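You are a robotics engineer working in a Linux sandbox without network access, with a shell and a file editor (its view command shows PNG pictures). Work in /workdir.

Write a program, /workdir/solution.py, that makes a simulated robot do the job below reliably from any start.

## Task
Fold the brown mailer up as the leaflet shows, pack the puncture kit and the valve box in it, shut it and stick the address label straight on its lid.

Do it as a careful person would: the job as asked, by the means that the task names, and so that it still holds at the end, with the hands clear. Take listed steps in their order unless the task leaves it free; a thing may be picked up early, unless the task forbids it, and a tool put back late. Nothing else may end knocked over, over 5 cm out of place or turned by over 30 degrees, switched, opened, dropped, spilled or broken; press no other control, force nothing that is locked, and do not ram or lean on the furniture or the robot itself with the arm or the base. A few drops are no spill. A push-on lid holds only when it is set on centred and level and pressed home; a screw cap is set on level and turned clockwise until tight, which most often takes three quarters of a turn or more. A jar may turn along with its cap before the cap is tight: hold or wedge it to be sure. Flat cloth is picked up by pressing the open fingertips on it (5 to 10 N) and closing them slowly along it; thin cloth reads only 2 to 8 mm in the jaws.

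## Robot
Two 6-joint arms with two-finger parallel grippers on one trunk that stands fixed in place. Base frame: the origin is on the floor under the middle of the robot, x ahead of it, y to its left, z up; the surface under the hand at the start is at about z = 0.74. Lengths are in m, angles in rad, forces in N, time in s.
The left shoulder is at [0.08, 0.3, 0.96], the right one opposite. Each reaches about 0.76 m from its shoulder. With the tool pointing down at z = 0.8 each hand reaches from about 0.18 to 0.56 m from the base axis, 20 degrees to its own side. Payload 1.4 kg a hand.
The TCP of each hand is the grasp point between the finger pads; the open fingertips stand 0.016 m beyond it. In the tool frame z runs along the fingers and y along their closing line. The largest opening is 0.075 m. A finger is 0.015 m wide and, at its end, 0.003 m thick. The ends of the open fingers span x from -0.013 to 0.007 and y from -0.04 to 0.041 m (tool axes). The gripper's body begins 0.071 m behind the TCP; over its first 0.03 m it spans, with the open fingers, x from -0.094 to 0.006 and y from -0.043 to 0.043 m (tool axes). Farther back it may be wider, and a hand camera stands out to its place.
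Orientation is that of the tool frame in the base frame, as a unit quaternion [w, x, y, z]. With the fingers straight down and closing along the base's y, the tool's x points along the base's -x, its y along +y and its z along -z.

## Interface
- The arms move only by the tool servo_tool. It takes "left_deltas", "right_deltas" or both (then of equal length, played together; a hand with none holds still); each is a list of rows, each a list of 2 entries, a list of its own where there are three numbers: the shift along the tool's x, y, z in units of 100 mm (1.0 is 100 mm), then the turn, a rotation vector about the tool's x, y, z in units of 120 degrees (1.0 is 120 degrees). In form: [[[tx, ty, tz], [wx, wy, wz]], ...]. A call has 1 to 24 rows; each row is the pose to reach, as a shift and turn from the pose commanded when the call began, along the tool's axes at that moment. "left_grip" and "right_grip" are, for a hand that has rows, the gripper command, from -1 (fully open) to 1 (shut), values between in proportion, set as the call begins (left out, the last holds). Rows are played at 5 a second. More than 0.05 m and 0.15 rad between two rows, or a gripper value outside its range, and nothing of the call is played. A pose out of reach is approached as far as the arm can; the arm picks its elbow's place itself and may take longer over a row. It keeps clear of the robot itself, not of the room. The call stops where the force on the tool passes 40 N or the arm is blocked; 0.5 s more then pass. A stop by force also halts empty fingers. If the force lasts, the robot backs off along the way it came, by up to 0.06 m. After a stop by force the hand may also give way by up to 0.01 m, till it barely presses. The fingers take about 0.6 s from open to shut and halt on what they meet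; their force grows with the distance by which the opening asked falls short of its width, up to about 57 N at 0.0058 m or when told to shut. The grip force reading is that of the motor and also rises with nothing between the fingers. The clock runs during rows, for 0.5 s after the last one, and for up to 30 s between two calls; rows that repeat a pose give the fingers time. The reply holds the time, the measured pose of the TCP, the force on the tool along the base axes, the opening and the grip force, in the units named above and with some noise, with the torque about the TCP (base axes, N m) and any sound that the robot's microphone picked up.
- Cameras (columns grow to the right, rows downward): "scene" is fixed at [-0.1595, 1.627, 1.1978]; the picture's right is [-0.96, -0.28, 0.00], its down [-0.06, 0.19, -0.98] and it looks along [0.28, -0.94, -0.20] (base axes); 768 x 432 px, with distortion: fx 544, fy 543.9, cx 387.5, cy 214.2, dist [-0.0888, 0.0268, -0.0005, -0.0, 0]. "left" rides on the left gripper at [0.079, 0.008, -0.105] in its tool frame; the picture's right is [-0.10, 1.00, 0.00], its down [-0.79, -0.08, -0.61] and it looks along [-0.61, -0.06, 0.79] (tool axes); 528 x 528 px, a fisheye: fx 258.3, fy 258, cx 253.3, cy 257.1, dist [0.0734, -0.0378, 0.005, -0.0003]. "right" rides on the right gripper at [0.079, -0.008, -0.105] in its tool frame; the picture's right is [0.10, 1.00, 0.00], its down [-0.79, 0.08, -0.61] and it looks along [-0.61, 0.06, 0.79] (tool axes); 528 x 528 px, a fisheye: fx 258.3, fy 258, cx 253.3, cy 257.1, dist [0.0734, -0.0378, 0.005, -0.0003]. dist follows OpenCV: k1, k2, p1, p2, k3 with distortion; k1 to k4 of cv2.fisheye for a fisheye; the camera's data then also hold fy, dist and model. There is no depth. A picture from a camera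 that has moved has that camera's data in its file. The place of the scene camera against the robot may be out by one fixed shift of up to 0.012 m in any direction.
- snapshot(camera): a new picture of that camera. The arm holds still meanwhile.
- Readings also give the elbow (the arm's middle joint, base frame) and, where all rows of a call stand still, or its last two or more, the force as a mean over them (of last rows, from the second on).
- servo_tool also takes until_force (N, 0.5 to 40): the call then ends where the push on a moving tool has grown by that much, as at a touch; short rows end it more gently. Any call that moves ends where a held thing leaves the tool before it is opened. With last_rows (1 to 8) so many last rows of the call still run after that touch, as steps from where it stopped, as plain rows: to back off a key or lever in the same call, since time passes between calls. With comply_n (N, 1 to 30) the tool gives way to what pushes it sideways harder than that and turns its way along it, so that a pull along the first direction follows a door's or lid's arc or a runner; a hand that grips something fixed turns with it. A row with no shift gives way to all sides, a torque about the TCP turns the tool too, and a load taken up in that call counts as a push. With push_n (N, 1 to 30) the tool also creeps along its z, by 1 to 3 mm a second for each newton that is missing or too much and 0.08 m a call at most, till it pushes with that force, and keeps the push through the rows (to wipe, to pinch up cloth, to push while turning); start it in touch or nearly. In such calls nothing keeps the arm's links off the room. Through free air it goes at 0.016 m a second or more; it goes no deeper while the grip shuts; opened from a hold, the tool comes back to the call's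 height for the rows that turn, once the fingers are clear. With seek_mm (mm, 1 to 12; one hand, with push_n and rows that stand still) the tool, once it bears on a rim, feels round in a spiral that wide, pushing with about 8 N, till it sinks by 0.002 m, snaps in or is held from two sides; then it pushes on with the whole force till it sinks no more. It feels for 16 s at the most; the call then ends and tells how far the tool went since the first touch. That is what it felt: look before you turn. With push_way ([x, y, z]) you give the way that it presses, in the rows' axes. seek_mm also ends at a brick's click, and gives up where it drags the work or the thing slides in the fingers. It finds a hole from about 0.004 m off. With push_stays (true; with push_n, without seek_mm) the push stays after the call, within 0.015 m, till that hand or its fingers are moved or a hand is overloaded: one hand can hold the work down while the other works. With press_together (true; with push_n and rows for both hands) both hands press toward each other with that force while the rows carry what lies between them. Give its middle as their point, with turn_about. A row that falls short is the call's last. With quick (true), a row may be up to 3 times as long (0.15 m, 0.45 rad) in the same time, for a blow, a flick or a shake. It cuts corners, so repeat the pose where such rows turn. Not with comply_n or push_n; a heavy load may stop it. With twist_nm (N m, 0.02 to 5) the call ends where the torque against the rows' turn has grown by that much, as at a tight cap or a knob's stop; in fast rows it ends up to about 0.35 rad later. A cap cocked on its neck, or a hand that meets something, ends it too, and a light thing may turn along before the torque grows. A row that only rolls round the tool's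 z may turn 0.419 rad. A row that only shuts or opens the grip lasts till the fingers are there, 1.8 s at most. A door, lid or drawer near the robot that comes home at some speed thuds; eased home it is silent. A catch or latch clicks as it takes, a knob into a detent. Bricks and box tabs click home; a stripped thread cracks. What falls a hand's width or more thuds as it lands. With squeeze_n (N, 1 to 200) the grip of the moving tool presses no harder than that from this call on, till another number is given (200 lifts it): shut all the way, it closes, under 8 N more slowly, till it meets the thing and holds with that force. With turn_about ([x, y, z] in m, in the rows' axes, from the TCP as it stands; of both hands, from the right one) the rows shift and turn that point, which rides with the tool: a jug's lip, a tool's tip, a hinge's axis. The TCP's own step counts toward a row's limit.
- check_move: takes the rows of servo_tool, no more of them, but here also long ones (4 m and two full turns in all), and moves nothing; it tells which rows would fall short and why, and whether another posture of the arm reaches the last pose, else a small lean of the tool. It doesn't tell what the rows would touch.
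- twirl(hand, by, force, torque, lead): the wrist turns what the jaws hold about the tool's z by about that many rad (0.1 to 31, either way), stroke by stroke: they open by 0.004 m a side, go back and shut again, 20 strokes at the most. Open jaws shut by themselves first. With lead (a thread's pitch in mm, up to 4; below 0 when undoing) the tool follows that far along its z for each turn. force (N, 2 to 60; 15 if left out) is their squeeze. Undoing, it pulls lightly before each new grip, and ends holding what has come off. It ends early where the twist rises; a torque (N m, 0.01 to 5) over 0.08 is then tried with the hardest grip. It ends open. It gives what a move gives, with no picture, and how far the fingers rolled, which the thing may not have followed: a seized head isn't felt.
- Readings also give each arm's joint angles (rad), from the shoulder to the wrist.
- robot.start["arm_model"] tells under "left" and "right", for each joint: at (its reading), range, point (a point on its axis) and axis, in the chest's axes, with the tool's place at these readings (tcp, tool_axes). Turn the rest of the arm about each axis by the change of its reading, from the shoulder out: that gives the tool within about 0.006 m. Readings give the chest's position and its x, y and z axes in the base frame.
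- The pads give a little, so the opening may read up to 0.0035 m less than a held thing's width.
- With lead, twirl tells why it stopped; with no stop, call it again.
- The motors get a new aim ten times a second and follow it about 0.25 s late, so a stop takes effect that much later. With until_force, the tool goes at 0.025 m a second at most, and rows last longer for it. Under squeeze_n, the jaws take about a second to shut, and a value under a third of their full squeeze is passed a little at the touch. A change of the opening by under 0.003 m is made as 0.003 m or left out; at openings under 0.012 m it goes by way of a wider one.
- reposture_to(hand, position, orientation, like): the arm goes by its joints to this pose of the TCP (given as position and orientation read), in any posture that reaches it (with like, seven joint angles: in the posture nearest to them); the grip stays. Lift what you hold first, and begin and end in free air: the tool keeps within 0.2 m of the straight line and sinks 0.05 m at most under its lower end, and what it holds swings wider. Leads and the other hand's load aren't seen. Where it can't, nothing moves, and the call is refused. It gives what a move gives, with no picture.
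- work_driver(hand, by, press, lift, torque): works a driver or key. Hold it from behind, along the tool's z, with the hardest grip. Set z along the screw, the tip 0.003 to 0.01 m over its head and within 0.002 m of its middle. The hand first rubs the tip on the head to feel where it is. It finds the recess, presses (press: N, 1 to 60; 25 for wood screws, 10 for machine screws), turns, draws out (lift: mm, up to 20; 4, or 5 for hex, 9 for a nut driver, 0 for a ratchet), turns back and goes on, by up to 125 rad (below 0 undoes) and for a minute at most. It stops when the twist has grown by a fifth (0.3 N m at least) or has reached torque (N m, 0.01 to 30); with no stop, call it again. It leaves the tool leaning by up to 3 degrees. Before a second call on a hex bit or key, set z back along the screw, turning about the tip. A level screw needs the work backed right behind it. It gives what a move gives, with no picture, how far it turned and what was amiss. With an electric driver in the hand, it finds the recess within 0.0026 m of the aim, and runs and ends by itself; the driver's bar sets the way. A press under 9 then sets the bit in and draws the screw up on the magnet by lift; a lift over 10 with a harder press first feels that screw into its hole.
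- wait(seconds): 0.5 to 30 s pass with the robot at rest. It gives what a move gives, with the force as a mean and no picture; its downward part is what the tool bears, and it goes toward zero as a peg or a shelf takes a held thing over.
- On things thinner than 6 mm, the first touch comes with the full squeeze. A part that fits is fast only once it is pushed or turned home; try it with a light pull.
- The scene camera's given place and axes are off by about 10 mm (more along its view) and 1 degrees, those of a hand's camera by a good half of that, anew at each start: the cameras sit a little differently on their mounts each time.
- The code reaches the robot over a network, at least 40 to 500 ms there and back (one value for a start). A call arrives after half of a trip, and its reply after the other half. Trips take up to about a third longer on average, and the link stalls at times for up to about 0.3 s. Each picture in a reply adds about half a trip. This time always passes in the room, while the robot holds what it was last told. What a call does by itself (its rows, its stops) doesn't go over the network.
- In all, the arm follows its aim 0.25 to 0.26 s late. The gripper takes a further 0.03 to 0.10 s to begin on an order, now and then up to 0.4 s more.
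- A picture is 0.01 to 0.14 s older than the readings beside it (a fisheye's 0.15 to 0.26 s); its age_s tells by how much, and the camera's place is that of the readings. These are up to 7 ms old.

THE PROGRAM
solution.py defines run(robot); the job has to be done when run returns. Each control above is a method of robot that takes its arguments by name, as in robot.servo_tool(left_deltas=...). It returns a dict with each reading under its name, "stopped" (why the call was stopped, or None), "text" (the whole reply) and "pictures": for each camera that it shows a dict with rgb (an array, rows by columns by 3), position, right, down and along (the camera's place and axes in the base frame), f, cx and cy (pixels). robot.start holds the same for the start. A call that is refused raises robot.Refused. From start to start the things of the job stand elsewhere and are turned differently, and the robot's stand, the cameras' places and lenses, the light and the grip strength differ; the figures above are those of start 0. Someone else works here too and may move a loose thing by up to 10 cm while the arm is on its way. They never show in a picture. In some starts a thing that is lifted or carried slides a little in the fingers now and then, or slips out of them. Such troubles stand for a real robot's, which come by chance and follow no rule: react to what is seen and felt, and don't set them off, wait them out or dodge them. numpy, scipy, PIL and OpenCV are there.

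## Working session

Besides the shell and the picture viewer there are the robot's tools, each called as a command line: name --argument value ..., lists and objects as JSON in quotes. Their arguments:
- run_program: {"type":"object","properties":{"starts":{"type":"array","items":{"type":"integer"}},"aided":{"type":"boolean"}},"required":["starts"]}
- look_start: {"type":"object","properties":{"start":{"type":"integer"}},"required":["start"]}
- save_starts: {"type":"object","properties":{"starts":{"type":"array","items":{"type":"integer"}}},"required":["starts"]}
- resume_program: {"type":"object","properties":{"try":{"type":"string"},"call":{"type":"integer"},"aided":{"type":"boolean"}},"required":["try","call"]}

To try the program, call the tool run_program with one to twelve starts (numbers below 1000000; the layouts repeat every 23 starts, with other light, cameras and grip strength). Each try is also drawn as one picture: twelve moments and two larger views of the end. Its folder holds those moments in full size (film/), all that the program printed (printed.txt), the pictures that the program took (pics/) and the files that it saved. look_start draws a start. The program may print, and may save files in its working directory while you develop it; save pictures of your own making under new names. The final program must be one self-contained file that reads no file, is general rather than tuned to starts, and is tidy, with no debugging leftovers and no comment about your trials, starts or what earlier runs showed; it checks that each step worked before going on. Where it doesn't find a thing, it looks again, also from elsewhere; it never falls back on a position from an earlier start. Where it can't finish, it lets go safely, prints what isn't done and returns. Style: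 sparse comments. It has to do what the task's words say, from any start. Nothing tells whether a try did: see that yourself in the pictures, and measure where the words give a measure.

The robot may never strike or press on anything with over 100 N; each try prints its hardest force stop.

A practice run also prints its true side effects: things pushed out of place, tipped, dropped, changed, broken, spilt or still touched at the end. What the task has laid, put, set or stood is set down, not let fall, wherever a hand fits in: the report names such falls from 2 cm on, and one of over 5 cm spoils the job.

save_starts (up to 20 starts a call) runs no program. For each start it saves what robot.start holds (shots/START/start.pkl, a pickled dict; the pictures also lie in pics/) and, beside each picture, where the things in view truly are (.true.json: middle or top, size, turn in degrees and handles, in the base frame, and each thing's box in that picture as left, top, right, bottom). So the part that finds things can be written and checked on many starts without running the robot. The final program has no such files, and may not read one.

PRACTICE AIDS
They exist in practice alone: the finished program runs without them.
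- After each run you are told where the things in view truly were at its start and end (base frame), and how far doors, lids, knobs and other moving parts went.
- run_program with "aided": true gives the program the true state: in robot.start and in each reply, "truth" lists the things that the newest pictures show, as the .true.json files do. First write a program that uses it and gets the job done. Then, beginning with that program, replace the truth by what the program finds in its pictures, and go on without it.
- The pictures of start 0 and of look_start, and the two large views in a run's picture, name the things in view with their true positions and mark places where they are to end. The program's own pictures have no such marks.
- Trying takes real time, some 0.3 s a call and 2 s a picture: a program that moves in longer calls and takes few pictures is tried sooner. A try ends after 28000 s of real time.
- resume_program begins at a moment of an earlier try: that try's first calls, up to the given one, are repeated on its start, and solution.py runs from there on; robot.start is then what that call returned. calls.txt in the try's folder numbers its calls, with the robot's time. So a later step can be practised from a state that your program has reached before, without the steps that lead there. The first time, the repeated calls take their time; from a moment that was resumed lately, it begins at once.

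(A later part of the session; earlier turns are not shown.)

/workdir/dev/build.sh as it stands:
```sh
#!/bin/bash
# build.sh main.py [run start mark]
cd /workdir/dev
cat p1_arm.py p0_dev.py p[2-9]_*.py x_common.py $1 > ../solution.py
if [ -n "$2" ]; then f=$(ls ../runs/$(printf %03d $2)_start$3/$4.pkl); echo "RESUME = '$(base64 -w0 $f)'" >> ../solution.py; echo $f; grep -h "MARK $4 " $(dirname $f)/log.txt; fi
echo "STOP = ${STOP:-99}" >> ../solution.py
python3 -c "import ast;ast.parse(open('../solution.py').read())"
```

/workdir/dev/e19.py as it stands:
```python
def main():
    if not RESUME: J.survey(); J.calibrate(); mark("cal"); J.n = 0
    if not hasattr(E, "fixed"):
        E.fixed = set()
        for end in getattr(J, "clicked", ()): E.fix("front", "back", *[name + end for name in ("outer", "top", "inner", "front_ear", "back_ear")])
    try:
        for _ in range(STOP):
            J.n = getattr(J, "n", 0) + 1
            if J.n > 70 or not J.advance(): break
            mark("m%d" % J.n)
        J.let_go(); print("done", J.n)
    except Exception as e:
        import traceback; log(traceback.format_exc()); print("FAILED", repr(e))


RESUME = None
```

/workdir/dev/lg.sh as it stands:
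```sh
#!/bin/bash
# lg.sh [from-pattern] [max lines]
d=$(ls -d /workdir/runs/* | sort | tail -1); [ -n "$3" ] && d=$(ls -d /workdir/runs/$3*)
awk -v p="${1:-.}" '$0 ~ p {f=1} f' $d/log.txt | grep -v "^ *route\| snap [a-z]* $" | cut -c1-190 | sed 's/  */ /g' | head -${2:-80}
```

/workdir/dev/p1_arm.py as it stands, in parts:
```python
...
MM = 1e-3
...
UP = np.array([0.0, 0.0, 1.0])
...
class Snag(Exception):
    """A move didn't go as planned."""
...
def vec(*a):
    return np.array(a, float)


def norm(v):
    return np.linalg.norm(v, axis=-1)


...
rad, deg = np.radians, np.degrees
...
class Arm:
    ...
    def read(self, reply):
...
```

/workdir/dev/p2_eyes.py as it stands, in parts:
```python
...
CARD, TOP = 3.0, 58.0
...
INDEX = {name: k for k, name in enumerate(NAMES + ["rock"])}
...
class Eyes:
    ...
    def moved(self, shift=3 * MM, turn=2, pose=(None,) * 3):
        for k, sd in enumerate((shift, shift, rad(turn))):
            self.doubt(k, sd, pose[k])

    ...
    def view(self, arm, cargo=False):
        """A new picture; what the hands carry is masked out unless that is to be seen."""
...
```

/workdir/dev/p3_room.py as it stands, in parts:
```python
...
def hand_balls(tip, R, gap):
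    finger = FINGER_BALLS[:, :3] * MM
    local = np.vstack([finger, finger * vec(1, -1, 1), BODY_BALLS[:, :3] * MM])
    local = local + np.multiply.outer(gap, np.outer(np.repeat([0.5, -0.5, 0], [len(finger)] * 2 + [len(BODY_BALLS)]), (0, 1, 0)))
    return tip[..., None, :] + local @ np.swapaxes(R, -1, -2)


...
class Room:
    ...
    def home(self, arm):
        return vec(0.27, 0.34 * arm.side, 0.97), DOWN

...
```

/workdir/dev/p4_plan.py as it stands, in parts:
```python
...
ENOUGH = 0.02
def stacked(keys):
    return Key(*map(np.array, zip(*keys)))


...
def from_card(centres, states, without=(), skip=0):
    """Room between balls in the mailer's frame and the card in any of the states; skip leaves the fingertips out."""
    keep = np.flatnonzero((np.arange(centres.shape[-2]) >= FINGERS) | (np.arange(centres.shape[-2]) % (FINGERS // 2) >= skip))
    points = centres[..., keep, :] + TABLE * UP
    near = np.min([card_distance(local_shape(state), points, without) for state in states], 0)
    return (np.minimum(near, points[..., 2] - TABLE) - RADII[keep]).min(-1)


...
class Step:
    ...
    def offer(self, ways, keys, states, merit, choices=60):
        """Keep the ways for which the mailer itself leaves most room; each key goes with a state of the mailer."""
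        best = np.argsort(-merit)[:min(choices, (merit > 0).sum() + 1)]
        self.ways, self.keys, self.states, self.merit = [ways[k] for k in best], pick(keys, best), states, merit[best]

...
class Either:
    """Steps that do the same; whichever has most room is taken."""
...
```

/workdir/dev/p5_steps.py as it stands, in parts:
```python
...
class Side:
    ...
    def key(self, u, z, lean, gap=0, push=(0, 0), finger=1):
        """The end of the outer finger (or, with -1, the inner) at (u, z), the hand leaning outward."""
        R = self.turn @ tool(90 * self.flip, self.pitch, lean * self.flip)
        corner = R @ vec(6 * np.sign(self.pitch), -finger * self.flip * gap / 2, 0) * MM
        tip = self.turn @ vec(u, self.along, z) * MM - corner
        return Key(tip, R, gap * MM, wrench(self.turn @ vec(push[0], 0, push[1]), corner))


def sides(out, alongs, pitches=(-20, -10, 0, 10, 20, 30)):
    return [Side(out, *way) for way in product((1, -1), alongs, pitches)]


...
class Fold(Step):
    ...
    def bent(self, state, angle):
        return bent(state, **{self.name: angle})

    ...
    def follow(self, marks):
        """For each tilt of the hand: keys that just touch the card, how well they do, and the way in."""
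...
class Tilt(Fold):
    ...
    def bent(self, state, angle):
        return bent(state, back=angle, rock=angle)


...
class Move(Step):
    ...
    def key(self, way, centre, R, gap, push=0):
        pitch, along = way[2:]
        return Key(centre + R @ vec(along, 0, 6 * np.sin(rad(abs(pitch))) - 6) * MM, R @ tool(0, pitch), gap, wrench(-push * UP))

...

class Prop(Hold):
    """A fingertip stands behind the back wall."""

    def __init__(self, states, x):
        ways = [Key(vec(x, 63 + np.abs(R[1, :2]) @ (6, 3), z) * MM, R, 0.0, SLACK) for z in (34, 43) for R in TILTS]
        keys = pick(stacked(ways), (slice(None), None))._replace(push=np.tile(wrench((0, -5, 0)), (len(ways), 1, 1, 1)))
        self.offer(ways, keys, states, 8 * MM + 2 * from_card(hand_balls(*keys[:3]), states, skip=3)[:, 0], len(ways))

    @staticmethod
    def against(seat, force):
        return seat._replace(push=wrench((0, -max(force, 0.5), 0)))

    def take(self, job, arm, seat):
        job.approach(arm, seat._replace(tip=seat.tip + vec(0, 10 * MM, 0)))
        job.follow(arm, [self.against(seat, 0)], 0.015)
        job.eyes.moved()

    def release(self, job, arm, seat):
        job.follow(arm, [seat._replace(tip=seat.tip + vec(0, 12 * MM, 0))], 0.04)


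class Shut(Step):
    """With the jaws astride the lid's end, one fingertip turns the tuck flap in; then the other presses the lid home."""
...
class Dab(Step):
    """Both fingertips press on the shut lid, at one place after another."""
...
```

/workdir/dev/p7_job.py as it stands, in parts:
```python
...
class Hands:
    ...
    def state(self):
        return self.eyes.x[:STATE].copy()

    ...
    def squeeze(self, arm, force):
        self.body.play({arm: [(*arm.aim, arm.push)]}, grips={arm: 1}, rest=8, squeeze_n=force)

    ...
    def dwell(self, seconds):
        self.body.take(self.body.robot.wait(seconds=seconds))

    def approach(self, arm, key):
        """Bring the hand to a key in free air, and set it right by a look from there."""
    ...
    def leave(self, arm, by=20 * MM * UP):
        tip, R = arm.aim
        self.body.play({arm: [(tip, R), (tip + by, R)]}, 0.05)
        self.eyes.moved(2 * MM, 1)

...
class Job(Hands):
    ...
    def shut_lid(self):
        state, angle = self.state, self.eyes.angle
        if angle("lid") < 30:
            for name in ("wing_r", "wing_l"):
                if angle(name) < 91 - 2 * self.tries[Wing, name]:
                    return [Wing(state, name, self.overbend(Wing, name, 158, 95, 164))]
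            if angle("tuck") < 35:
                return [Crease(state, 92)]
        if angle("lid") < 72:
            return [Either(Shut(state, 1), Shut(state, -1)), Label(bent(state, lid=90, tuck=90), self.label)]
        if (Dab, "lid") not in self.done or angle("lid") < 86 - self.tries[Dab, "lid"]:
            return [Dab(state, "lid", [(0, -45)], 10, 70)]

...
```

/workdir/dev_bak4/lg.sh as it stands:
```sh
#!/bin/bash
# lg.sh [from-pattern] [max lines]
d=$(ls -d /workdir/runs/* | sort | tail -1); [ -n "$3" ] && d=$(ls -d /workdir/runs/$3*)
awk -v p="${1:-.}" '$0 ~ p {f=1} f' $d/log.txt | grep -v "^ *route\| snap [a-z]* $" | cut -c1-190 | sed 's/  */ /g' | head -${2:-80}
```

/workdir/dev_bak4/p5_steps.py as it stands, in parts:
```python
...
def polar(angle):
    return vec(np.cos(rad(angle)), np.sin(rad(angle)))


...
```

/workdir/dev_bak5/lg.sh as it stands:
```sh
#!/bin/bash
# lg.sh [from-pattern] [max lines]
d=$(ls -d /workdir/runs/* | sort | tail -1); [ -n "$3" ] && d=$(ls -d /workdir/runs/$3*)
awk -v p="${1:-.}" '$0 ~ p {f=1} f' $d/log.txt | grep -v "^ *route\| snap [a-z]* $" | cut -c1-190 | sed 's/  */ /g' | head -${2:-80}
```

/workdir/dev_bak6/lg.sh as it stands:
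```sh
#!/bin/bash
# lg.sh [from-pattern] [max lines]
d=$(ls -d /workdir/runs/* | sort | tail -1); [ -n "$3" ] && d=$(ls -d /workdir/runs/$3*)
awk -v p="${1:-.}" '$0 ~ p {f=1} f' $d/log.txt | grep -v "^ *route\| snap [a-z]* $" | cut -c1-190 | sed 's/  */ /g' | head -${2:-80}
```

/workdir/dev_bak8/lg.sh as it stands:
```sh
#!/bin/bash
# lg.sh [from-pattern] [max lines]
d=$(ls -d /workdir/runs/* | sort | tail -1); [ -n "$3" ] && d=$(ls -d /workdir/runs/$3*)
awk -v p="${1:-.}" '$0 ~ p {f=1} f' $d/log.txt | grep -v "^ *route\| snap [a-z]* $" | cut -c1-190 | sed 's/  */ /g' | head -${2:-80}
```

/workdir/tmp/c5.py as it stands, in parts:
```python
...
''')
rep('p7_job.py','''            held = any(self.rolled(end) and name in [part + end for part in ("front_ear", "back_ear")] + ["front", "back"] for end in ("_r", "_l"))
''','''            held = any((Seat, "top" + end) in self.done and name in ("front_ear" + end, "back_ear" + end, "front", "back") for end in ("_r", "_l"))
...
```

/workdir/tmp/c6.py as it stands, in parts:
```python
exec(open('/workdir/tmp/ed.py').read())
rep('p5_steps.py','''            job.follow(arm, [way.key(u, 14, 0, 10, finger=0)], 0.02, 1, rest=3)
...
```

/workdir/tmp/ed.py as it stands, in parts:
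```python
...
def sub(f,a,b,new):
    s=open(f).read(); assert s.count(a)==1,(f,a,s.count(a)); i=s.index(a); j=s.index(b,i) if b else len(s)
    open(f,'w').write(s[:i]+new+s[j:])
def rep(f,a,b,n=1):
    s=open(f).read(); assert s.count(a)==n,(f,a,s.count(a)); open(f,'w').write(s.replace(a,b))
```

```bash
cd /workdir/dev; ./lg.sh "PLAN Shut" 32 071; ls ../runs/071_start5 | head -30; sed -n '/^class Shut/,/^class Dab/p' ../runs/071_start5/solution.py 2>/dev/null
```

```text
PLAN Shut lid 12.0 right [-1, 25, 40] seat 
771 l [-221.6 22.5 228.2] e [118.9 9.5 -1.8] F [-0. -1. -2.] g 39.4/0 w[ 3.4 9.4 -83.6] 
772 l [-340.1 12.6 230.4] e [ 0.3 -0.5 0.4] F [-0. 0. -2.] g 39.4/0 
773 r [ 20.6 72.6 212.6] e [ 0.2 2.3 -1.4] F [-1. -0. 1.] g 50.2/0 
774 r [ 19.6 71. 213.2] e [-0.8 0.7 -0.7] F [ 1. -0. -2.] g 50.2/0 
 fit 0.96 [206] off [-1.9 2.2] 0.6 {'top_r': (90, 93), 'inner_r': (90, 87), 'top_l': (90, 82)}
776 r [ 19.7 70.5 214.1] e [-0.7 0.1 0.1] F [ 0. -1. -1.] g 50.2/0 
777 r [ 20.6 63.1 202. ] e [ 0.2 1.8 -1.3] F [-1. 4. 1.] g 50.2/0 lid=2
778 r [ 19.8 31.4 183.6] e [-0.6 3.2 -0.1] F [-1. 4. 2.] g 50.2/0 tuck=61 lid=14 back=91
779 r [ 19.5 7.2 161. ] e [-0.9 1.9 1.5] F [-0. 1. 4.] g 50.4/0 tuck=78 lid=25
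780 r [ 19.8 -4.4 133.5] e [-0.6 -2.3 -2.5] F [ 0. -1. 3.] g 50.6/1 mailer=(357, 8, 741, -74, 0) kit=(363, -20, 751, -165, 0) box=(349, 39, 751, 15, 0) tuck=82 lid=41
781 r [ 21.6 -2.7 129.3] e [ 1.2 -0.6 -6.7] F [ 0. -2. 2.] g 0.0/5 mailer=(375, 14, 741, -71, 0) kit=(381, -14, 751, -162, 0) box=(364, 44, 751, 18, 0) tuck=49 lid=54
SNAG Snag the lid won't go down
782 r [ 21.6 -2.6 129.4] e [ 1.2 -0.5 -6.7] F [ 1. -1. 3.] g 0.0/5 
783 r [ 43. -1. 161.8] e [ 0.1 1.1 -1.1] F [ 0. -0. -1.] g 0.0/5 mailer=(375, 13, 741, -71, 0) kit=(381, -15, 751, -162, 0) box=(364, 43, 751, 18, 0) lid=34
784 r [ 317.1 -157.7 228.9] e [-0.4 0.7 -1.1] F [0. 3. 2.] g 0.0/5 kit=(381, -15, 751, -161, 0) lid=30
785 l [-17.5 70.3 239.8] e [ 0.5 -1.4 -0.7] F [-3. -1. -2.] g 39.4/0 
787 r [182.4 -68.6 210.8] e [223.3 51.6 -12.2] F [-1. 0. 1.] g 0.0/5 w[-15.2 16.2 -66.8] 
788 r [ -39.9 -120.2 217.9] e [ 1. -0.1 -5.1] F [-2. 2. 2.] g 0.0/5 
 amiss {'tuck', 'wing_r', 'lid', 'wing_l'} 0.6873857404021938
 amiss set() 0.904296875
 SEEN 0.90 [372.5 16.6 -70.4] {'lid': 32} off [-2.5 3.6] 0.6 {'top_r': (90, 93), 'inner_r': (90, 87), 'top_l': (90, 82), 'inner_l': (90, 98)} clicks 4
MARK m31 790
PLAN Shut lid 21.7 left [1, -25, 10] seat 
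791 r [ 197.2 -123.3 212.4] e [-104.4 92.9 -17.6] F [-0. 0. -1.] g 0.0/5 w[ 3.7 -16.4 65.1] 
792 r [ 302.1 -214.9 230.4] e [0.6 1.3 0.4] F [-0. -1. -2.] g 0.0/5 
793 l [-19.2 -8. 180.6] e [-0.1 -0.2 0.7] F [-1. 0. 0.] g 50.6/0 
 fit 0.97 [187] off [-2.9 3.1] 0.6 {'top_r': (90, 93), 'inner_r': (90, 87), 'top_l': (90, 82), 'inner_l': (90, 98)}
795 l [-19.2 -8.1 179.8] e [-0.2 -0.3 -0. ] F [-3. -1. -2.] g 50.6/0 
796 l [-20.1 -10.1 166.2] e [-1. -0.1 0.2] F [1. 1. 1.] g 50.6/0 tuck=50 lid=31
797 l [-20.7 -15.6 151.9] e [-1.6 -5.4 -1.8] F [ 1. -1. 2.] g 50.6/0 tuck=57 lid=37
798 l [-21.1 -10.5 140.1] e [-2. -3.1 -4.7] F [-0. -0. 2.] g 50.6/0 mailer=(387, 16, 741, -73, 0) kit=(392, -12, 751, -163, 0) box=(377, 46, 751, 16, 0) tuck=60 lid=42
calls.txt
film
film.png
log.txt
m31.pkl
m32.pkl
m33.pkl
m34.pkl
m35.pkl
pics
printed.txt
rec.pkl
s_0790.pkl
s_0808.pkl
s_0825.pkl
s_0842.pkl
s_0860.pkl
solution.py
v_0775.pkl
v_0786.pkl
v_0789.pkl
v_0794.pkl
v_0805.pkl
v_0807.pkl
v_0811.pkl
v_0822.pkl
v_0824.pkl
v_0828.pkl
v_0839.pkl
v_0841.pkl
class Shut(Step):
    """A fingertip draws the lid forward by its tuck flap; the jaws then squeeze the two into a wedge and carry that down."""
    # Lid and tuck flap angles; the force, outward and up.
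    DRAW = ((12, 70, 0.5, -1.5), (24, 86, -0.7, -2.7), (33, 106, -1.5, -3.8))
    name, GAP, HALF_WEDGE, after = "lid", 50, 31, {"lid": 85, "tuck": 92}
    need, spots = 0.012, [(0.38, 0.03, -95), (0.4, 0.18, -140), (0.4, -0.15, -40)]

    def __init__(self, state):
        ways, self.start = sides(-90, (-25, 0, 25), range(-30, 41, 10)), deg(state[2 + np.array([INDEX["lid"], INDEX["tuck"]])])
        marks = [self.start, (33, 106), (55, 118), (75, 118), (90, 92)]
        keys = stacked([stacked([self.at(way, *self.start, off=14), self.at(way, 33, 106), self.wedge(way, 55, 32), self.wedge(way, 75, 32),
                                 self.on_lid(way, 90, 0, 60, 8)]) for way in ways])
        centres = hand_balls(*keys[:3])
        room = [from_card(centres[:, k], [bent(state, lid=lid - lag, tuck=tuck) for lag in (0, 6)], skip=8) for k, (lid, tuck) in enumerate(marks)]
        self.offer(ways, keys, [bent(state, lid=lid, tuck=tuck) for lid, tuck in marks],
                   np.minimum(2 * np.min(room, 0) - 0.012, ENOUGH) - 1e-4 * np.abs([way.pitch for way in ways]))

    @staticmethod
    def along_lid(lid, length=119.7):
        return vec(-61.5, 56.5) + length * polar(90 - lid)

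    def at(self, way, lid, tuck, *push, off=0):
        slope = 90 - lid - tuck
        return way.key(*self.along_lid(lid) + 34 * polar(slope) + (CARD / 2 + off) * polar(slope + 90), 0, self.GAP, push or (0, 0))

    def wedge(self, way, lid, gap):
        lean, depth = lid - self.HALF_WEDGE, (gap - CARD) / 2 / np.tan(rad(self.HALF_WEDGE))
        return way.key(*self.along_lid(lid) - depth * polar(90 - lean), lean, gap, (0, -3), 0)

    def on_lid(self, way, lid, lean, gap, force):
        return way.key(*self.along_lid(lid, 88) + CARD / 2 * polar(180 - lid), lean, gap, (0, -force), -1)

    def do(self, job, arm, way, seat):
        job.approach(arm, self.at(way, *self.start, off=14))
        job.follow(arm, [self.at(way, *self.start)], 0.02)
        for lid, tuck, *push in self.DRAW:
            job.follow(arm, [self.at(way, max(lid, self.start[0]), max(tuck, self.start[1]), *push)], 0.04)
        job.squeeze(arm, 12)
        job.eyes.moved(5 * MM, 3)
        for lid in range(43, 76, 8):
            if not 16 * MM < arm.gap < 47 * MM or norm(arm.tip - arm.aim[0]) > 0.025:
                raise Snag("the lid won't go down")
            job.follow(arm, [self.wedge(way, lid, arm.gap / MM)], 0.04, 1)
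        peek()  # DEV
        job.unclasp(arm, 46)
        job.follow(arm, [self.on_lid(way, 77, 25, 46, 4), self.on_lid(way, 80, 0, 46, 4)], 0.03)
        job.unclasp(arm, 60)
        job.follow(arm, [self.on_lid(way, 91, 0, 60, 8)], 0.03)
        job.dwell(5)
        job.leave(arm, 60 * MM * UP)


class Dab(Step):
```

```bash
cd /workdir/dev; sed -n 184,625p p5_steps.py
```

```text
class Prise(Step):
    """One fingertip stands on the card while the other, squeezing a flat panel's edge, swings it up till the crease sets."""
    name, hinge, length = "front", 61.5, 55
    spots = [(0.4, 0.04, -55), (0.4, 0.02, -130), (0.38, 0.15, -45), (0.37, 0.14, -145), (0.48, 0.05, 5), (0.48, 0.05, 35),
             (0.48, 0.04, 150), (0.48, 0.04, 178)]

    def __init__(self, state, angle):
        self.angle, self.after = angle, {"front": spring_back(angle)}
        self.rest = max(0, deg(state[2 + INDEX["front"]]))
        ways = sides(-90, (-60, -35, 35, 60), (-10, 0, 10, 20))
        keys = stacked([stacked(self.path(way)[3::2] + self.path(way)[-1:]) for way in ways])
        room = 8 * MM + 2 * from_card(hand_balls(*keys[:3]), [state], with_parts("front"), skip=6).min(-1)
        self.offer(ways, keys, [state] * 5, np.minimum(room, ENOUGH) - 1e-4 * np.abs([way.pitch for way in ways]))

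    def path(self, way):
        foot = vec(self.hinge + self.length * np.cos(rad(self.rest)) - 70, CARD)
        key = partial(way.key, lean=2.4, gap=75, finger=-1)
        drop = self.length * np.sin(rad(self.rest))
        keys = [key(foot[0], 13 + drop), key(*foot), key(*foot)._replace(push=wrench(-10 * UP)), key(*foot, push=(0, -28))]
        keys[-1].push[1] *= 0.75
        for angle in np.linspace(self.rest, self.angle, 7):
            span = vec(self.hinge, 0) + self.length * polar(angle) - foot
            lean = np.arcsin(drop / norm(span)) - np.arctan2(span[1], span[0])
            keys.append(way.key(*foot, deg(lean), np.sqrt(span @ span - drop ** 2), (-6, -28), -1))
        return keys

    def do(self, job, arm, way, seat):
        keys = self.path(way)
        job.approach(arm, keys[0])
        job.follow(arm, keys[1:4], 0.02)
        job.follow(arm, keys[3:4], 0.02, 1, squeeze_n=16, rest=6)
        for part in (keys[4:7], keys[7:9], keys[9:]):
            job.follow(arm, part, 0.01, 1)
        job.follow(arm, [keys[-1]._replace(push=keys[-1].push / 3)], 0.02, -1, squeeze_n=200)
        job.leave(arm)


def finger_skin():
    """Points on a finger, from the end of its gripping face; y runs toward its back."""
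    up = np.arange(0, 57, 2.0)
    back, thick = np.interp(up, (0, 22, 36, 56), (5, 16, 27, 56)), np.interp(up, (0, 16, 32, 56), (3, 5.5, 10, 20))
    return np.vstack([np.c_[x, y, -up] for x, share in ((6 + 0 * up, 1), (3 - back / 2, 1), (-back, 0.6)) for y in (0 * up, share * thick)]) * MM


SKIN = finger_skin()


def spring_back(angle):
    return 0.6 * (angle - 12)


def strain(ease):
    return np.exp(-np.maximum(ease, -0.05) / 0.006)


def easiest_paths(ease, turning):
    """For each tilt at the middle key: the cost of the easiest run of tilts through all keys, and that run."""
    cost, middle = strain(ease), ease.shape[1] // 2
    total, runs = cost[:, middle].copy(), [np.arange(len(ease))]
    for columns in (range(middle), range(ease.shape[1] - 1, middle, -1)):
        so_far, came = 0, []
        for k in columns:
            options = so_far + cost[:, k] + (turning[k].T if k < middle else turning[k - 1])
            came.append(options.argmin(1))
            so_far = options.min(1)
        total += so_far
        runs.reverse()
        for step in came[::-1]:
            runs.append(step[runs[-1]])
    return total, np.transpose(runs)


class Fold(Step):
    """A fingertip pushes a panel round its crease from behind. A route lists (angle, x, y, force), with places on the flat blank."""

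    def __init__(self, state, name, touched, routes, seats, press, gap=0.0, dwell=6):
        self.name, self.touched, self.gap, self.dwell, self.angle = name, touched, gap, dwell, routes[0][-1][0]
        self.angles = np.linspace(deg(state[2 + INDEX[name]]), self.angle, 8)
        self.states = [self.bent(state, angle) for angle in self.angles]
        usable = np.abs(TILTS[:, 2, 1]) > (0.3 if gap else -1)
        turns, self.tilts = TURNS[usable][:, usable], TILTS[usable]
        self.turning = np.where(turns < rad(37), 0.08 * turns, 1e6)
        self.routes = [self.follow(np.transpose([np.interp(self.angles, *np.transpose(route)[[0, k]]) for k in (1, 2, 3)]))
                       for route in routes]
        self.hold, self.after = self.holder(seats, press), {name: max(spring_back(self.angles[-1]) + 5, self.angles[0])}

    def holder(self, seats, press):
        return Press(self.states, seats, press)

    def bent(self, state, angle):
        return bent(state, **{self.name: angle})

    def leading(self, state, lead):
        return 1 + lead

    def touch(self, shape, point, normal):
        """Where the pushing finger's end is when it bears on the card at or beside the point, and by how much it leads the rest."""
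        R = self.tilts
        lower = -np.sign(R[:, 2, 1] + 1e-9)[:, None] * R[..., 1]
        skin = SKIN[:, :1] * R[:, None, :, 0] + SKIN[:, 1:2] * lower[:, None] + SKIN[:, 2:] * R[:, None, :, 2]
        if not self.gap:
            skin = np.concatenate([skin, skin - 2 * SKIN[:, 1:2] * lower[:, None]], 1)
        upper = np.resize(SKIN[:, 2], skin.shape[1]) < -0.02
        end, lead, some = np.tile(point, (len(R), 1)), np.zeros(len(R)), np.arange(len(R))
        for share in (0.8, 0.8, 0.8, 1):
            depth = np.full(skin[some].shape[:2], -0.03)
            for k in map(INDEX.get, self.touched):
                local = (end[some, None] + skin[some] - shape.t[k]) @ shape.R[k]
                depth = np.maximum(depth, np.where(beyond_outline(k, local[..., :2]) < 0, local[..., 2] + CARD / 2 * MM, -1))
            sunk = np.maximum(depth.max(1), -6 * MM)
            end[some] -= sunk[:, None] * normal
            lead[some] = depth[:, ~upper].max(1) - depth[:, upper].max(1)
            lack = np.maximum(TABLE - end[some, 2] - skin[some, :, 2].min(1), 0)
            end[some] += (share * lack / R[some, 2, 2])[:, None] * R[some, :, 2]
            some = some[lack > 0]
        return end, lower, lead

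    def follow(self, marks):
        """For each tilt of the hand: keys that just touch the card, how well they do, and the way in."""
        R, keys, merit, gap = self.tilts, [], [], np.full(len(self.tilts), self.gap)
        for state, (x, y, force) in zip(self.states, marks):
            shape = local_shape(state)
            k = min(map(INDEX.get, self.touched), key=lambda k: beyond_outline(k, vec(x, y) * MM))
            point, normal = shape.at(NAMES[k], x, y), shape.R[k][:, 2]
            end, lower, lead = self.touch(shape, point, normal)
            tip = end - self.gap / 2 * lower - TABLE * UP
            slant = np.minimum(R[..., 2] @ normal, 0)
            push = force * (1 + slant ** 2)[:, None] * unit(normal - slant[:, None] * R[..., 2])
            keys.append(Key(tip, R, gap, np.stack([push, np.cross(self.gap / 2 * lower, push)], 1)))
            centres = hand_balls(tip, R, gap)
            body = card_distance(shape, centres[:, FINGERS:] + TABLE * UP) - RADII[FINGERS:centres.shape[1]]
            overlap = -beyond_outline(k, ((end - shape.t[k]) @ shape.R[k])[:, :2])
            merit.append(np.min([8 * MM + 2 * from_card(centres, [state], self.touched, skip=3), 4 * MM + 2 * body.min(1),
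                                 0.1 * (slant + 0.95), 8 * MM + 3 * overlap,
                                 0.05 + (end - point) @ normal, self.leading(state, lead)], 0))
            if len(keys) == 1:
                away = tip - 0.012 * (R[..., 2] + normal)
                away[:, 2] = np.maximum(away[:, 2], np.minimum(tip[:, 2] + 8 * MM, 0.025))
        sweeps = np.array([self.sweep(keys[k:k + 2], merit[k:k + 2], self.states[k:k + 2]) for k in range(len(keys) - 1)])
        return Key(*(np.swapaxes(a, 0, 1) for a in stacked(keys))), np.transpose(merit), away, sweeps

    def sweep(self, keys, merit, states):
        """For each pair of tilts at two keys: the room that the hand has on its way from one to the other."""
        room, shape = np.full(self.turning.shape, 0.05), local_shape(np.mean(states, 0))
        i, j = np.nonzero((self.turning < 1) & (merit[0][:, None] > 0) & (merit[1] > 0))
        a, b = (hand_balls(*key[:3]) + TABLE * UP for key in keys)
        radii = RADII[:a.shape[1]]
        near = [card_distance(shape, centres, self.touched) - radii for centres in (a, b)]
        pair, ball = np.nonzero((near[0][i] + near[1][j] < norm(a[i] - b[j]) + 0.01) & (norm(a[i] - b[j]) > 0.025))
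        for t in (0.25, 0.5, 0.75):
            distance = card_distance(shape, (1 - t) * a[i[pair], ball] + t * b[j[pair], ball], self.touched) - radii[ball]
            np.minimum.at(room, (i[pair], j[pair]), 8 * MM + 2 * distance)
        return room

    def candidates(self, room, arm, pose):
        found, columns = [], np.arange(len(self.states))
        for keys, merit, away, sweeps in self.routes:
            ease, centres = self.ease(room, arm, keys, pose)
            ease = np.minimum(ease, merit)
            cost, runs = easiest_paths(np.minimum(ease, 0.03), self.turning + strain(sweeps))
            for run in runs[np.argsort(cost)[:8]]:
                least = min(ease[run, columns].min(), sweeps[columns[:-1], run[:-1], run[1:]].min())
                found.append((min(least, ENOUGH) + 0.2 * least - 5e-4 * self.turning[run[1:], run[:-1]].sum() / 0.08,
                              arm, (pick(keys, (run, columns)), away[run[0]]), centres[run, columns]))
        return found

    def do(self, job, arm, way, seat):
        keys = [pick(way[0], k) for k in range(len(self.states))]
        outside = slack(keys[0])._replace(tip=way[1])
        low = self.gap and keys[0].tip[2] < 0.02
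        job.approach(arm, outside)
        if low:
            job.follow(arm, [outside._replace(tip=np.r_[outside.tip[:2], keys[0].tip[2]], push=wrench(-UP))], 0.02)
        job.follow(arm, [keys[0]._replace(push=keys[0].push / 2 - wrench(2 * UP * low))], 0.02)
        job.bear(arm, keys[1:] + keys[-1:])
        job.dwell(self.dwell)
        job.eyes.expect(12, **self.after)
        job.follow(arm, [slack(key) for key, angle in zip(keys, self.angles) if angle > spring_back(self.angles[-1]) - 20][::-1], 0.08)
        job.leave(arm, -0.04 * arm.aim[1][:, 2])


class Front(Fold):
    spots = Prise.spots

    def __init__(self, state, angle):
        routes = [[(0, x, -108, 4), (60, x, -106, 4.5), (angle, x, -103, 5)] for x in (-35, 35)]
        super().__init__(state, "front", with_parts("front"), routes, list(product((-45, -20, 0, 20, 45), (10, 35))), 24, 0.03, 4)


class Tilt(Fold):
    """With the back wall held down, the base is swung up: that opens the way to get behind the wall."""
    spots = Prise.spots

    def __init__(self, state, angle):
        routes = [[(0, x, -108, 1.5), (30, x, -106, 1.5), (angle, x, -100, 1.5)] for x in (-35, 35)]
        super().__init__(state, "back", with_parts("front"), routes, list(product((-50, -25, 0, 25, 50), (88, 98))), 20, 0.03, 4)
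        self.after["rock"] = self.after["back"]

    def bent(self, state, angle):
        return bent(state, back=angle, rock=angle)


class Flatten(Step):
    """A mailer that has come to rest on its back wall is tipped back onto its base."""
    name, after, need = "rock", {"rock": 0}, 0.008

    def __init__(self, state):
        states = [bent(state, rock=share * deg(state[-1])) for share in (1, 1, 0.5, 0)]
        ways = list(product(product((-50, 0, 50), (0, 25)), TILTS[TILTS[:, 2, 2] < -0.8]))
        shapes = list(map(local_shape, states))
        keys = stacked([stacked([stylus((shape.at("base", *point, off) - TABLE * UP) / MM, R) for shape, off in zip(shapes, (18, 2, 2, 3))])
                        for point, R in ways])
        centres = hand_balls(*keys[:3])
        room = np.min([from_card(centres[:, k], [s], skip=3) for k, s in enumerate(states)], 0)
        self.offer([pick(keys, k) for k in range(len(ways))], keys, states, 2 * room, 200)

    def do(self, job, arm, way, seat):
        job.approach(arm, pick(way, 0))
        job.follow(arm, [pick(way, k) for k in (1, 2, 3)], 0.03)
        job.leave(arm)


class Back(Fold):
    need, spots = 0.009, Prise.spots

    def __init__(self, state, angle):
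        routes = [[(30, s * 90, 168, 1.5), (60, s * 80, 160, 1.5), (95, s * 45, 158, 1.7), (125, s * 15, 140, 2.5), (145, s * 5, 107, 6), (angle, s * 5, 105, 8)]
                  for s in (-1, 1)]
        super().__init__(state, "back", ["back", "lid", "wing_l", "wing_r"], routes, list(product((-125, -112, 112, 125), (-30, -12))), 17, dwell=20)
        # So far over, the ears bear on the side walls and bend back.
        self.after.update(back_ear_l=-25, back_ear_r=-25)


class Ear(Fold):
    """An ear is pushed low down and with the very fingertip, or its wall would bend instead."""
    need = 0.014

    def __init__(self, state, name, angle):
        self.wall = NAMES[PARENT[INDEX[name]]]
        x, y = 123 * (1 if name.endswith("_r") else -1), 75 * (1 if self.wall == "back" else -1)
        route = [(0, x, y, 1), (80, x, 1.05 * y, 1.3), (angle, x, y, 1.5)]
        super().__init__(state, name, [name], [route], list(product((-45, -20, 0, 20, 45), (-30, 0, 25))), 12, dwell=3)
        self.after[self.wall] = deg(self.states[-1][2 + INDEX[self.wall]])

    def bent(self, state, angle):
        return bent(state, **{self.name: angle, self.wall: deg(state[2 + INDEX[self.wall]]) - 6 * np.sin(rad(min(angle, 90)))})

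    def leading(self, state, lead):
        return np.maximum(0.012 + 2 * lead, 0.009 + 0.2 * lead) + 0.04 * np.sin(state[2 + INDEX[self.name]]) ** 4


class Wing(Fold):
    """A lid wing is pushed round while the other hand pinches the tuck flap."""
    spots = [(0.36, 0.03, -92)]

    def __init__(self, state, name, angle):
        s = 1 if name.endswith("_r") else -1
        super().__init__(state, name, [name], [[(0, s * 106, y, 2.5), (angle, s * 108, y, 3)] for y in (190, 205)], [(s * 25, 250), (s * 45, 250)], 6, dwell=8)

    def holder(self, seats, press):
        return Pinch(self.states[:1], "tuck", seats, press, squeeze=30)


class Roll(Step):
    """The side is swung up by its end; with the jaws astride it, the inner wall is turned down and pinched home."""
    # Outer, top and inner crease angles; the hand's lean; the jaws' gap; the force.
    RISE = ((5, 6, 5, 42, 0, 1), (14, 16, 10, 42, 0, 2), (30, 23, 11, 42, 10, 2), (50, 21, 9, 42, 30, 2), (70, 18, 7, 42, 50, 2),
            (90, 18, 7, 42, 66, 3), (92, 36, 13, 38, 68, 4))
    OVER = ((91, 61, 13, 24, 66, 4), (90, 80, 23, 14, 58, 4), (90, 91, 42, 7, 47, 4), (90, 92, 58, 2, 35, 4), (90, 92, 70, 0, 26, 3))
    spots = [(0.42, 0.04, -90), (0.42, 0.16, -90), (0.38, 0.275, -68), (0.47, 0.18, -60)]

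    def __init__(self, state, end):
        self.name, parts = "inner" + end, [name + end for name in ("outer", "top", "inner")]
        self.rest = [deg(state[2 + INDEX[part]]) for part in parts]
        self.flat, self.sprung, marks = self.rest[0] < 9, sum(self.rest) > 120, np.array(self.RISE + self.OVER)
        self.marks = marks[marks[:, :3].sum(1) > (250 if sum(self.rest) > 250 else 200 if self.sprung else sum(self.rest) + 5)]
        self.first = (*self.rest, *(np.interp(sum(self.rest), marks[:, :3].sum(1), marks[:, k]) for k in (3, 4)), 0)
        ways, some = sides(0 if end == "_r" else 180, (-15, -5, 5), range(-30, 41, 10)), self.marks[::-2]
        keys = stacked([stacked(self.under(way)[1:2] + [self.at(way, *mark) for mark in some]) for way in ways])
        room = 8 * MM + 2 * from_card(hand_balls(*keys[:3]), [state], parts + ["front_ear" + end, "back_ear" + end], skip=6).min(-1)
        states = [bent(state, front=90, **dict(zip(parts, mark))) for mark in (self.rest, *some)]
        self.offer(ways, keys, states, np.minimum(room, ENOUGH) - 1e-4 * np.abs([way.pitch for way in ways]))
        self.hold, self.after = handle([state] + states, 12), dict.fromkeys(parts, 88)

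    def under(self, way):
        if self.flat:
            return [way.key(216, 14, 38), way.key(210, 3, 38), way.key(187, 3, 38)]
        if sum(self.rest) > 250:
            return [way.key(78, z, 0, 30, finger=0) for z in (75, 60, 30)]
        if self.sprung:
            # The outer finger stands the wall up again.
            points = [vec(83.2, CARD / 2) + 42 * polar(angle) + np.interp(angle, (30, 60), (9, 2)) * polar(angle - 90)
                      for angle in np.linspace(self.rest[0], 92, 4)]
            return [way.key(*point, 30, 70) for point in [points[0] + vec(4, 0) + off * polar(60) for off in (35, 0)] + points]
        return [self.at(way, *self.first, off=off) for off in (14, 8, 0)]

    def at(self, way, outer, top, inner, lean, gap, force, off=0):
        """The inner finger behind the side's end: the edge bears on the finger till the fingertip bears on the card."""
        slopes = np.cumsum((outer, top, inner))
        edge = vec(83.2, CARD / 2) + polar(slopes) @ (55.1, 6.8, 53.5) + CARD / 2 * polar(slopes[-1] - 90)
        slope = max(slopes[-1], 99 - lean)
        point = edge - np.interp(slope, (140, 230), (13, 10)) * polar(slope) + (off + np.interp(slope, (100, 230), (2.5, 0))) * polar(slope - 90)
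        return way.key(*point, lean, gap, force * polar(slope + 90), -1)

    def do(self, job, arm, way, seat):
        holder, clicks = job.room.other(arm), job.body.clicks
        job.done.discard((Seat, "top" + self.name[-2:]))
        job.approach(arm, self.under(way)[0])
        job.follow(arm, self.under(way)[1:2], 0.02)
        job.follow(holder, [self.hold.at(seat, job.state, lift=34 * self.flat)], 0.04, 1)
        job.follow(arm, self.under(way)[2:], 0.02)
        job.follow(holder, [self.hold.at(seat, job.state, press=press) for press in (0, 12)], 0.03, 1)
        for mark in self.marks:
            job.follow(arm, [self.at(way, *mark)], 0.05)
        job.follow(arm, [way.key(75, 11, 0, 28, finger=0)], 0.02)
        for force, u in ((18, 77), (30, 79)):
            job.squeeze(arm, force)
            job.follow(arm, [way.key(u, 14, 0, 10, finger=0)], 0.02, 1, rest=3)
        # A light pinch that slips down the wall draws the tabs into their slots.
        gap = arm.gap / MM + 0.9
        for attempt in range(4):
            if job.body.clicks > clicks:
                break
            if attempt:
                job.unclasp(arm, 14)
                job.follow(arm, [way.key(79, 24, 0, 14, finger=0)], 0.03)
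            job.unclasp(arm, gap)
            squeeze = arm.squeeze
            for z, force in ((14, 4), (10, 9), (12, 0)):
                job.follow(arm, [way.key(79, z, 0, gap, (0, -force), finger=0)], 0.02)
            gap += 0.3 if squeeze > 10 else -0.3
        job.unclasp(arm, 28)
        job.leave(arm, 60 * MM * UP)


class Seat(Step):
    """The fingertips, set across a rolled wall's top, press its tabs home."""

    def __init__(self, state, end):
        self.name, self.x = "top" + end, 79 if end == "_r" else -79
        self.after = {name + end: 90 for name in ("outer", "top", "inner")}
        ways = [tool(heading, pitch, lean) for heading, pitch, lean in product((0, 180), (-8, 0, 8), range(-40, 41, 10))]
        keys = stacked([stacked([self.at(R, 72), self.at(R, 58, 22)]) for R in ways])
        self.offer(ways, keys, [state] * 2, np.minimum(2 * from_card(hand_balls(*keys[:3]), [state], skip=3).min(1), ENOUGH)
                   - 0.01 * (1 + keys.R[:, 0, 2, 2]))

    def at(self, R, z, force=0):
        return Key(vec(self.x, -8, z) * MM, R, 0.0, wrench(-force * UP))

    def do(self, job, arm, way, seat):
        job.approach(arm, self.at(way, 70))
        job.follow(arm, [self.at(way, 58, force) for force in (0, 20)], 0.02, rest=3)
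        job.leave(arm)


class Move(Step):
    """A small box is taken by its long sides and set down at one of the spots (centre, axes, cost), given in the mailer's frame."""
    need, LIFT = 0.008, 19

    def __init__(self, state, name, block, spots, height, pitches):
        self.name, self.block, self.height = name, block, height
        self.lying = self.spot(state, *block.pose)
        ways = list(product(spots, (0, 180), pitches, (0, -12)))
        keys = stacked([stacked([self.at_start(way, 50), self.at_start(way), self.at_end(way, height), self.at_end(way, wider=8)]) for way in ways])
        room = 6 * MM + 2 * from_card(hand_balls(*keys[:3]), [state], skip=3).min(1)
        self.offer(ways, keys, [state] * 4, np.minimum(room, 0.03) - [way[0][2] - 1e-4 * way[3] for way in ways], len(ways))

    @staticmethod
    def spot(state, x, y, yaw, cost=0):
        return rz(-state[2]) @ vec(x - state[0], y - state[1], 8 * MM), rz(yaw - state[2]), cost

    def key(self, way, centre, R, gap, push=0):
        pitch, along = way[2:]
        return Key(centre + R @ vec(along, 0, 6 * np.sin(rad(abs(pitch))) - 6) * MM, R @ tool(0, pitch), gap, wrench(-push * UP))

    def at_start(self, way, lift=0):
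        return self.key(way, self.lying[0] + lift * MM * UP, self.lying[1] @ rz(rad(way[1])), WIDE)

    def at_end(self, way, lift=0, wider=0, push=0):
        centre, R, _ = way[0]
        return self.key(way, centre + lift * MM * (UP - R[:, 0] / 5), R, 2 * self.block.half[1] + wider * MM, push)

    def best(self, room, pose, least=-1):
        return super().best(room.without(self.name), pose, least)

    def sight(self, job, view):
        """Find the box in a view from close by; it is to be where it is believed."""
        block, believed = find_box([view], self.name, job.room.table), job.room.blocks[self.name]
        if block is None:
            raise Missing(self.name)
        block.yaw = believed.yaw + wrap(2 * (block.yaw - believed.yaw)) / 2
        job.room.blocks[self.name] = block
        log("  sight", self.name, (block.pose - believed.pose) * (1e3, 1e3, deg(1)))  # DEV
        if travel(block.pose, believed.pose) > 0.03:
            raise Moved(self.name)
        self.block, self.lying = block, self.spot(job.state, *block.pose)

    def in_hand(self, job, arm, way, gripped):
        """The way, corrected for where along the jaws the box now sits; gripped is the view when they shut on it."""
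        view, block = job.eyes.view(arm, cargo=True), copy(self.block)
        view.p, view.R = gripped.p, gripped.R
        share = block.trace(view, box_colour(view, self.name), 0.05, (20, 12, 8, 5, 3), 2 * MM)
        slid = (block.centre - self.block.centre) @ rz(self.block.yaw + rad(way[1]))[:, 0] / MM
        log("  in hand", share, slid)  # DEV
        if abs(arm.gap - 2 * block.half[1]) > 8 * MM:
            raise Missing(self.name)
        return way[:3] + (way[3] - slid * (share > 0.5),)

    def do(self, job, arm, way, seat):
        self.sight(job, job.approach(arm, self.at_start(way, 50)))
        job.follow(arm, [self.at_start(way, 30)], 0.04)
        job.body.settle(arm)
        job.follow(arm, [self.at_start(way)], 0.04)
        job.body.settle(arm)
        job.squeeze(arm, 9)
        if abs(arm.gap - 2 * self.block.half[1]) > 6 * MM:
            raise Missing(self.name)
        gripped = job.eyes.view(arm)
        arm.cargo = (job.room.blocks.pop(self.name).frame() - arm.aim[0]) @ arm.aim[1]
        job.follow(arm, [self.at_start(way, self.LIFT)], 0.04, 1)
        job.room.go(arm, *placed(self.at_end(way, self.height), job.state))
        job.body.settle(arm)
        way = self.in_hand(job, arm, way, gripped)
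        job.look(arm)
        job.follow(arm, [self.at_end(way, self.height - 5)], 0.03, 1)
        job.body.settle(arm, within=1.5 * MM)
        job.follow(arm, [self.at_end(way, 10), self.at_end(way, push=2)], 0.04, 1)
        job.unclasp(arm, arm.gap / MM + 9)
        centre, R = placed(Key(*way[0][:2], 0, 0), job.state)
        job.room.blocks[self.name] = Block(*centre[:2], np.arctan2(R[1, 0], R[0, 0]), 2 * self.block.half)
        job.follow(arm, [self.at_end(way, max(self.height, 50), 9)], 0.05)
        job.unclasp(arm, 75)
        self.sight(job, job.eyes.view(arm))


class Pack(Move):
    """A box goes into one half of the mailer, the hand leaning off the side wall and the lid."""
    spots = [(0.42, 0.08, -90)]

    def __init__(self, state, name, block, x):
        super().__init__(state, name, block, [(vec(x, 4, 15) * MM, rz(np.pi / 2) @ rx(rad(-10 * np.sign(x))), 0)], 80, (20, 25, 30, 35))
```

```bash
cd /workdir/dev; cp -r /workdir/dev /workdir/dev_bak9; cat /workdir/tmp/ed.py; cat > /workdir/tmp/e1.py <<'EOF'
exec(open('/workdir/tmp/ed.py').read())
sub('p5_steps.py', 'class Prop(Hold):', 'class Dab(Step):', '''class Shut(Step):
    """A fingertip turns the tuck flap down; the jaws squeeze it and the lid to a wedge, take that into the mailer, and press the lid home."""
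    name, after, HINGE, LID, SHANK, WEDGE = "lid", {"lid": 85, "tuck": 92}, vec(-61.5, 56.5), 119.7, 33, 60
    # While the wedge is let go: the lid's angle, the hand's lean, the jaws' gap and the force on the lid.
    HOME = ((76, 27, 38, 3), (79, 13, 44, 3), (83, 0, 52, 4), (91, 0, 58, 8))
    need, spots = 0.012, [(0.38, 0.03, -95), (0.4, 0.18, -140), (0.4, -0.15, -40)]

    def __init__(self, state, held):
        self.rest = lid, tuck = deg(state[2 + np.array([INDEX["lid"], INDEX["tuck"]])])
        self.marks = [(lid + 15 * t ** 0.5, tuck + t * (182 - self.WEDGE - tuck)) for t in (0.2, 0.45, 0.7, 0.9, 1)]
        ways, marks = sides(-90, (-25, 0, 25), range(-30, 41, 10)), [self.rest, self.marks[-1], (50, 120), (74, 120), (90, 92)]
        keys = stacked([stacked([self.on_tuck(way, *self.rest, 14), self.on_tuck(way, *marks[1]), self.wedge(way, 50, 34),
                                 self.wedge(way, 74, 34), self.on_lid(way, *self.HOME[-1])]) for way in ways])
        centres, states = hand_balls(*keys[:3]), [bent(state, lid=lid, tuck=tuck) for lid, tuck in marks]
        room = np.min([from_card(centres[:, k], [state], skip=8) for k, state in enumerate(states)], 0)
        self.offer(ways, keys, states, np.minimum(2 * room - 0.012, ENOUGH) - 1e-4 * np.abs([way.pitch for way in ways]))

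    def on_tuck(self, way, lid, tuck, off=0):
        """The force is the one that bends both creases so far from their rest."""
        shank = self.SHANK * polar(90 - lid - tuck) + (CARD / 2 + off) * polar(180 - lid - tuck)
        levers = np.array([self.LID * polar(90 - lid) + shank, shank])
        push = np.linalg.solve(levers[:, ::-1] * (1, -1), 185 * np.minimum((vec(lid, tuck) - self.rest) / (18, 48), 1))
        return way.key(*self.HINGE + levers[0], self.marks[-1][0] - self.WEDGE / 2, 46, push)

    def wedge(self, way, lid, gap):
        lean, depth = lid - self.WEDGE / 2, (gap - CARD) / 2 / np.tan(rad(self.WEDGE / 2))
        return way.key(*self.HINGE + self.LID * polar(90 - lid) - depth * polar(90 - lean), lean, gap, 1.8 * polar(-lid) - (0, 1.5), 0)

    def on_lid(self, way, lid, lean, gap, force):
        return way.key(*self.HINGE + (self.LID - self.SHANK) * polar(90 - lid) + CARD / 2 * polar(180 - lid), lean, gap, (0, -force), -1)

    def do(self, job, arm, way, seat):
        job.approach(arm, self.on_tuck(way, *self.rest, 14))
        job.follow(arm, [self.on_tuck(way, *self.rest)], 0.02)
        for mark in self.marks:
            job.follow(arm, [self.on_tuck(way, *mark)], 0.03)
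        job.squeeze(arm, 10)
        job.eyes.view(arm)  # DEV
        job.eyes.moved(5 * MM, 3)
        for lid in np.linspace(self.marks[-1][0], 74, 7):
            if not 16 * MM < arm.gap < 43 * MM or norm(arm.tip - arm.aim[0]) > 0.025:
                raise Snag("the lid won't go down")
            job.follow(arm, [self.wedge(way, lid, arm.gap / MM)], 0.04, 1)
        job.eyes.view(arm)  # DEV
        for mark in self.HOME:
            job.follow(arm, [self.on_lid(way, *mark)], 0.03, squeeze_n=200)
        job.dwell(5)
        job.leave(arm, 60 * MM * UP)


''')
rep('p7_job.py', 'Either(Shut(state, 1), Shut(state, -1))', 'Shut(state, False)')
EOF
python3 /workdir/tmp/e1.py; grep -n "class Dab" -B3 p5_steps.py; STOP=2 ./build.sh e19.py 70 5 m30
```

```text
import os; os.chdir('/workdir/dev')
def sub(f,a,b,new):
    s=open(f).read(); assert s.count(a)==1,(f,a,s.count(a)); i=s.index(a); j=s.index(b,i) if b else len(s)
    open(f,'w').write(s[:i]+new+s[j:])
def rep(f,a,b,n=1):
    s=open(f).read(); assert s.count(a)==n,(f,a,s.count(a)); open(f,'w').write(s.replace(a,b))
699-        job.leave(arm, 60 * MM * UP)
700-
701-
702:class Dab(Step):
../runs/070_start5/m30.pkl
MARK m30 770
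```

resume_program --try "070_start5" --call 770 --aided true

```text
start 5: the program ran to its end; ended at 1924 s after 29 calls; force stops 0; side effects: none; picture: runs/073_start5/film.png
truly, at the start (base frame, m): brown mailer middle [0.301, 0.09, 0.741], turned -167.0 degrees; puncture kit middle [0.268, 0.28, 0.748], turned 99.0 degrees; brown mailer inside top [0.302, 0.086, 0.743], turned -167.0 degrees; valve box middle [0.468, 0.365, 0.748], turned 43.0 degrees; address label middle [0.409, -0.286, 0.815], turned -63.0 degrees; brown mailer right back ear middle [0.217, -0.02, 0.741], turned to 0.0 degrees (shut 90.0, open 0.0); brown mailer front wall middle [0.281, 0.177, 0.741], turned to 0.0 degrees (shut 90.0, open 0.0); brown mailer back wall middle [0.321, 0.003, 0.741], turned to -0.0 degrees (shut 90.0, open 0.0); brown mailer left front ear middle [0.386, 0.2, 0.741], turned to -0.0 degrees (shut 90.0, open 0.0); brown mailer right lid wing middle [0.252, -0.104, 0.741], turned to 0.0 degrees (shut 90.0, open 0.0); brown mailer lid middle [0.341, -0.082, 0.741], turned to -0.0 degrees (shut 90.0, open 0.0); brown mailer right outer wall middle [0.193, 0.065, 0.741], turned to 0.0 degrees (shut 90.0, open 0.0); brown mailer left outer wall middle [0.409, 0.116, 0.741], turned to 0.0 degrees (shut 90.0, open 0.0); brown mailer right wall top middle [0.163, 0.058, 0.741], turned to -0.0 degrees (shut 90.0, open 0.0); brown mailer left wall top middle [0.439, 0.123, 0.741], turned to 0.0 degrees (shut 90.0, open 0.0); brown mailer right inner wall middle [0.133, 0.051, 0.741], turned to -0.0 degrees (shut 90.0, open 0.0)
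truly, at the end (base frame, m): brown mailer middle [0.305, 0.322, 0.741], turned -10.0 degrees; puncture kit middle [0.329, 0.31, 0.751], turned -101.0 degrees; brown mailer inside top [0.306, 0.326, 0.743], turned -10.0 degrees; valve box middle [0.274, 0.327, 0.751], turned 79.0 degrees; address label middle [0.409, -0.286, 0.815], turned -63.0 degrees; brown mailer right wall top middle [0.384, 0.307, 0.796], turned to 92.4 degrees (shut 90.0, open 0.0); brown mailer front wall middle [0.294, 0.261, 0.769], turned to 89.9 degrees (shut 90.0, open 0.0); brown mailer right lid wing middle [0.384, 0.35, 0.858], turned to 90.4 degrees (shut 90.0, open 0.0); brown mailer tuck flap middle [0.312, 0.36, 0.913], turned to 97.2 degrees (shut 90.0, open 0.0); brown mailer right outer wall middle [0.388, 0.307, 0.769], turned to 89.5 degrees (shut 90.0, open 0.0); brown mailer right inner wall middle [0.381, 0.308, 0.769], turned to 86.8 degrees (shut 90.0, open 0.0); brown mailer left wall top middle [0.226, 0.336, 0.797], turned to 81.6 degrees (shut 90.0, open 0.0); brown mailer left lid wing middle [0.242, 0.376, 0.858], turned to 90.6 degrees (shut 90.0, open 0.0); brown mailer lid middle [0.317, 0.383, 0.856], turned to -0.4 degrees (shut 90.0, open 0.0); brown mailer left inner wall middle [0.23, 0.335, 0.77], turned to 97.6 degrees (shut 90.0, open 0.0); brown mailer left outer wall middle [0.223, 0.337, 0.769], turned to 89.5 degrees (shut 90.0, open 0.0)
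truly, parts that move: brown mailer right back ear turns from 90 (shut) to 0 (open) degrees: 0 at the start, 0 to 0 on the way, 0 at the end; brown mailer front wall turns from 90 (shut) to 0 (open) degrees: 0 at the start, 0 to 89.9 on the way, 89.9 at the end; brown mailer back wall turns from 90 (shut) to 0 (open) degrees: -0 at the start, -0 to 91 on the way, 89.8 at the end; brown mailer left front ear turns from 90 (shut) to 0 (open) degrees: -0 at the start, -0 to 89.5 on the way, 89.5 at the end; brown mailer right lid wing turns from 90 (shut) to 0 (open) degrees: 0 at the start, 0 to 90.5 on the way, 90.4 at the end; brown mailer lid turns from 90 (shut) to 0 (open) degrees: -0 at the start, -4.9 to 13 on the way, -0.4 at the end; brown mailer right outer wall turns from 90 (shut) to 0 (open) degrees: 0 at the start, 0 to 89.5 on the way, 89.5 at the end; brown mailer left outer wall turns from 90 (shut) to 0 (open) degrees: 0 at the start, 0 to 89.6 on the way, 89.5 at the end
trying again: snag the lid won't go down
FAILED Snag('out of reach')
```

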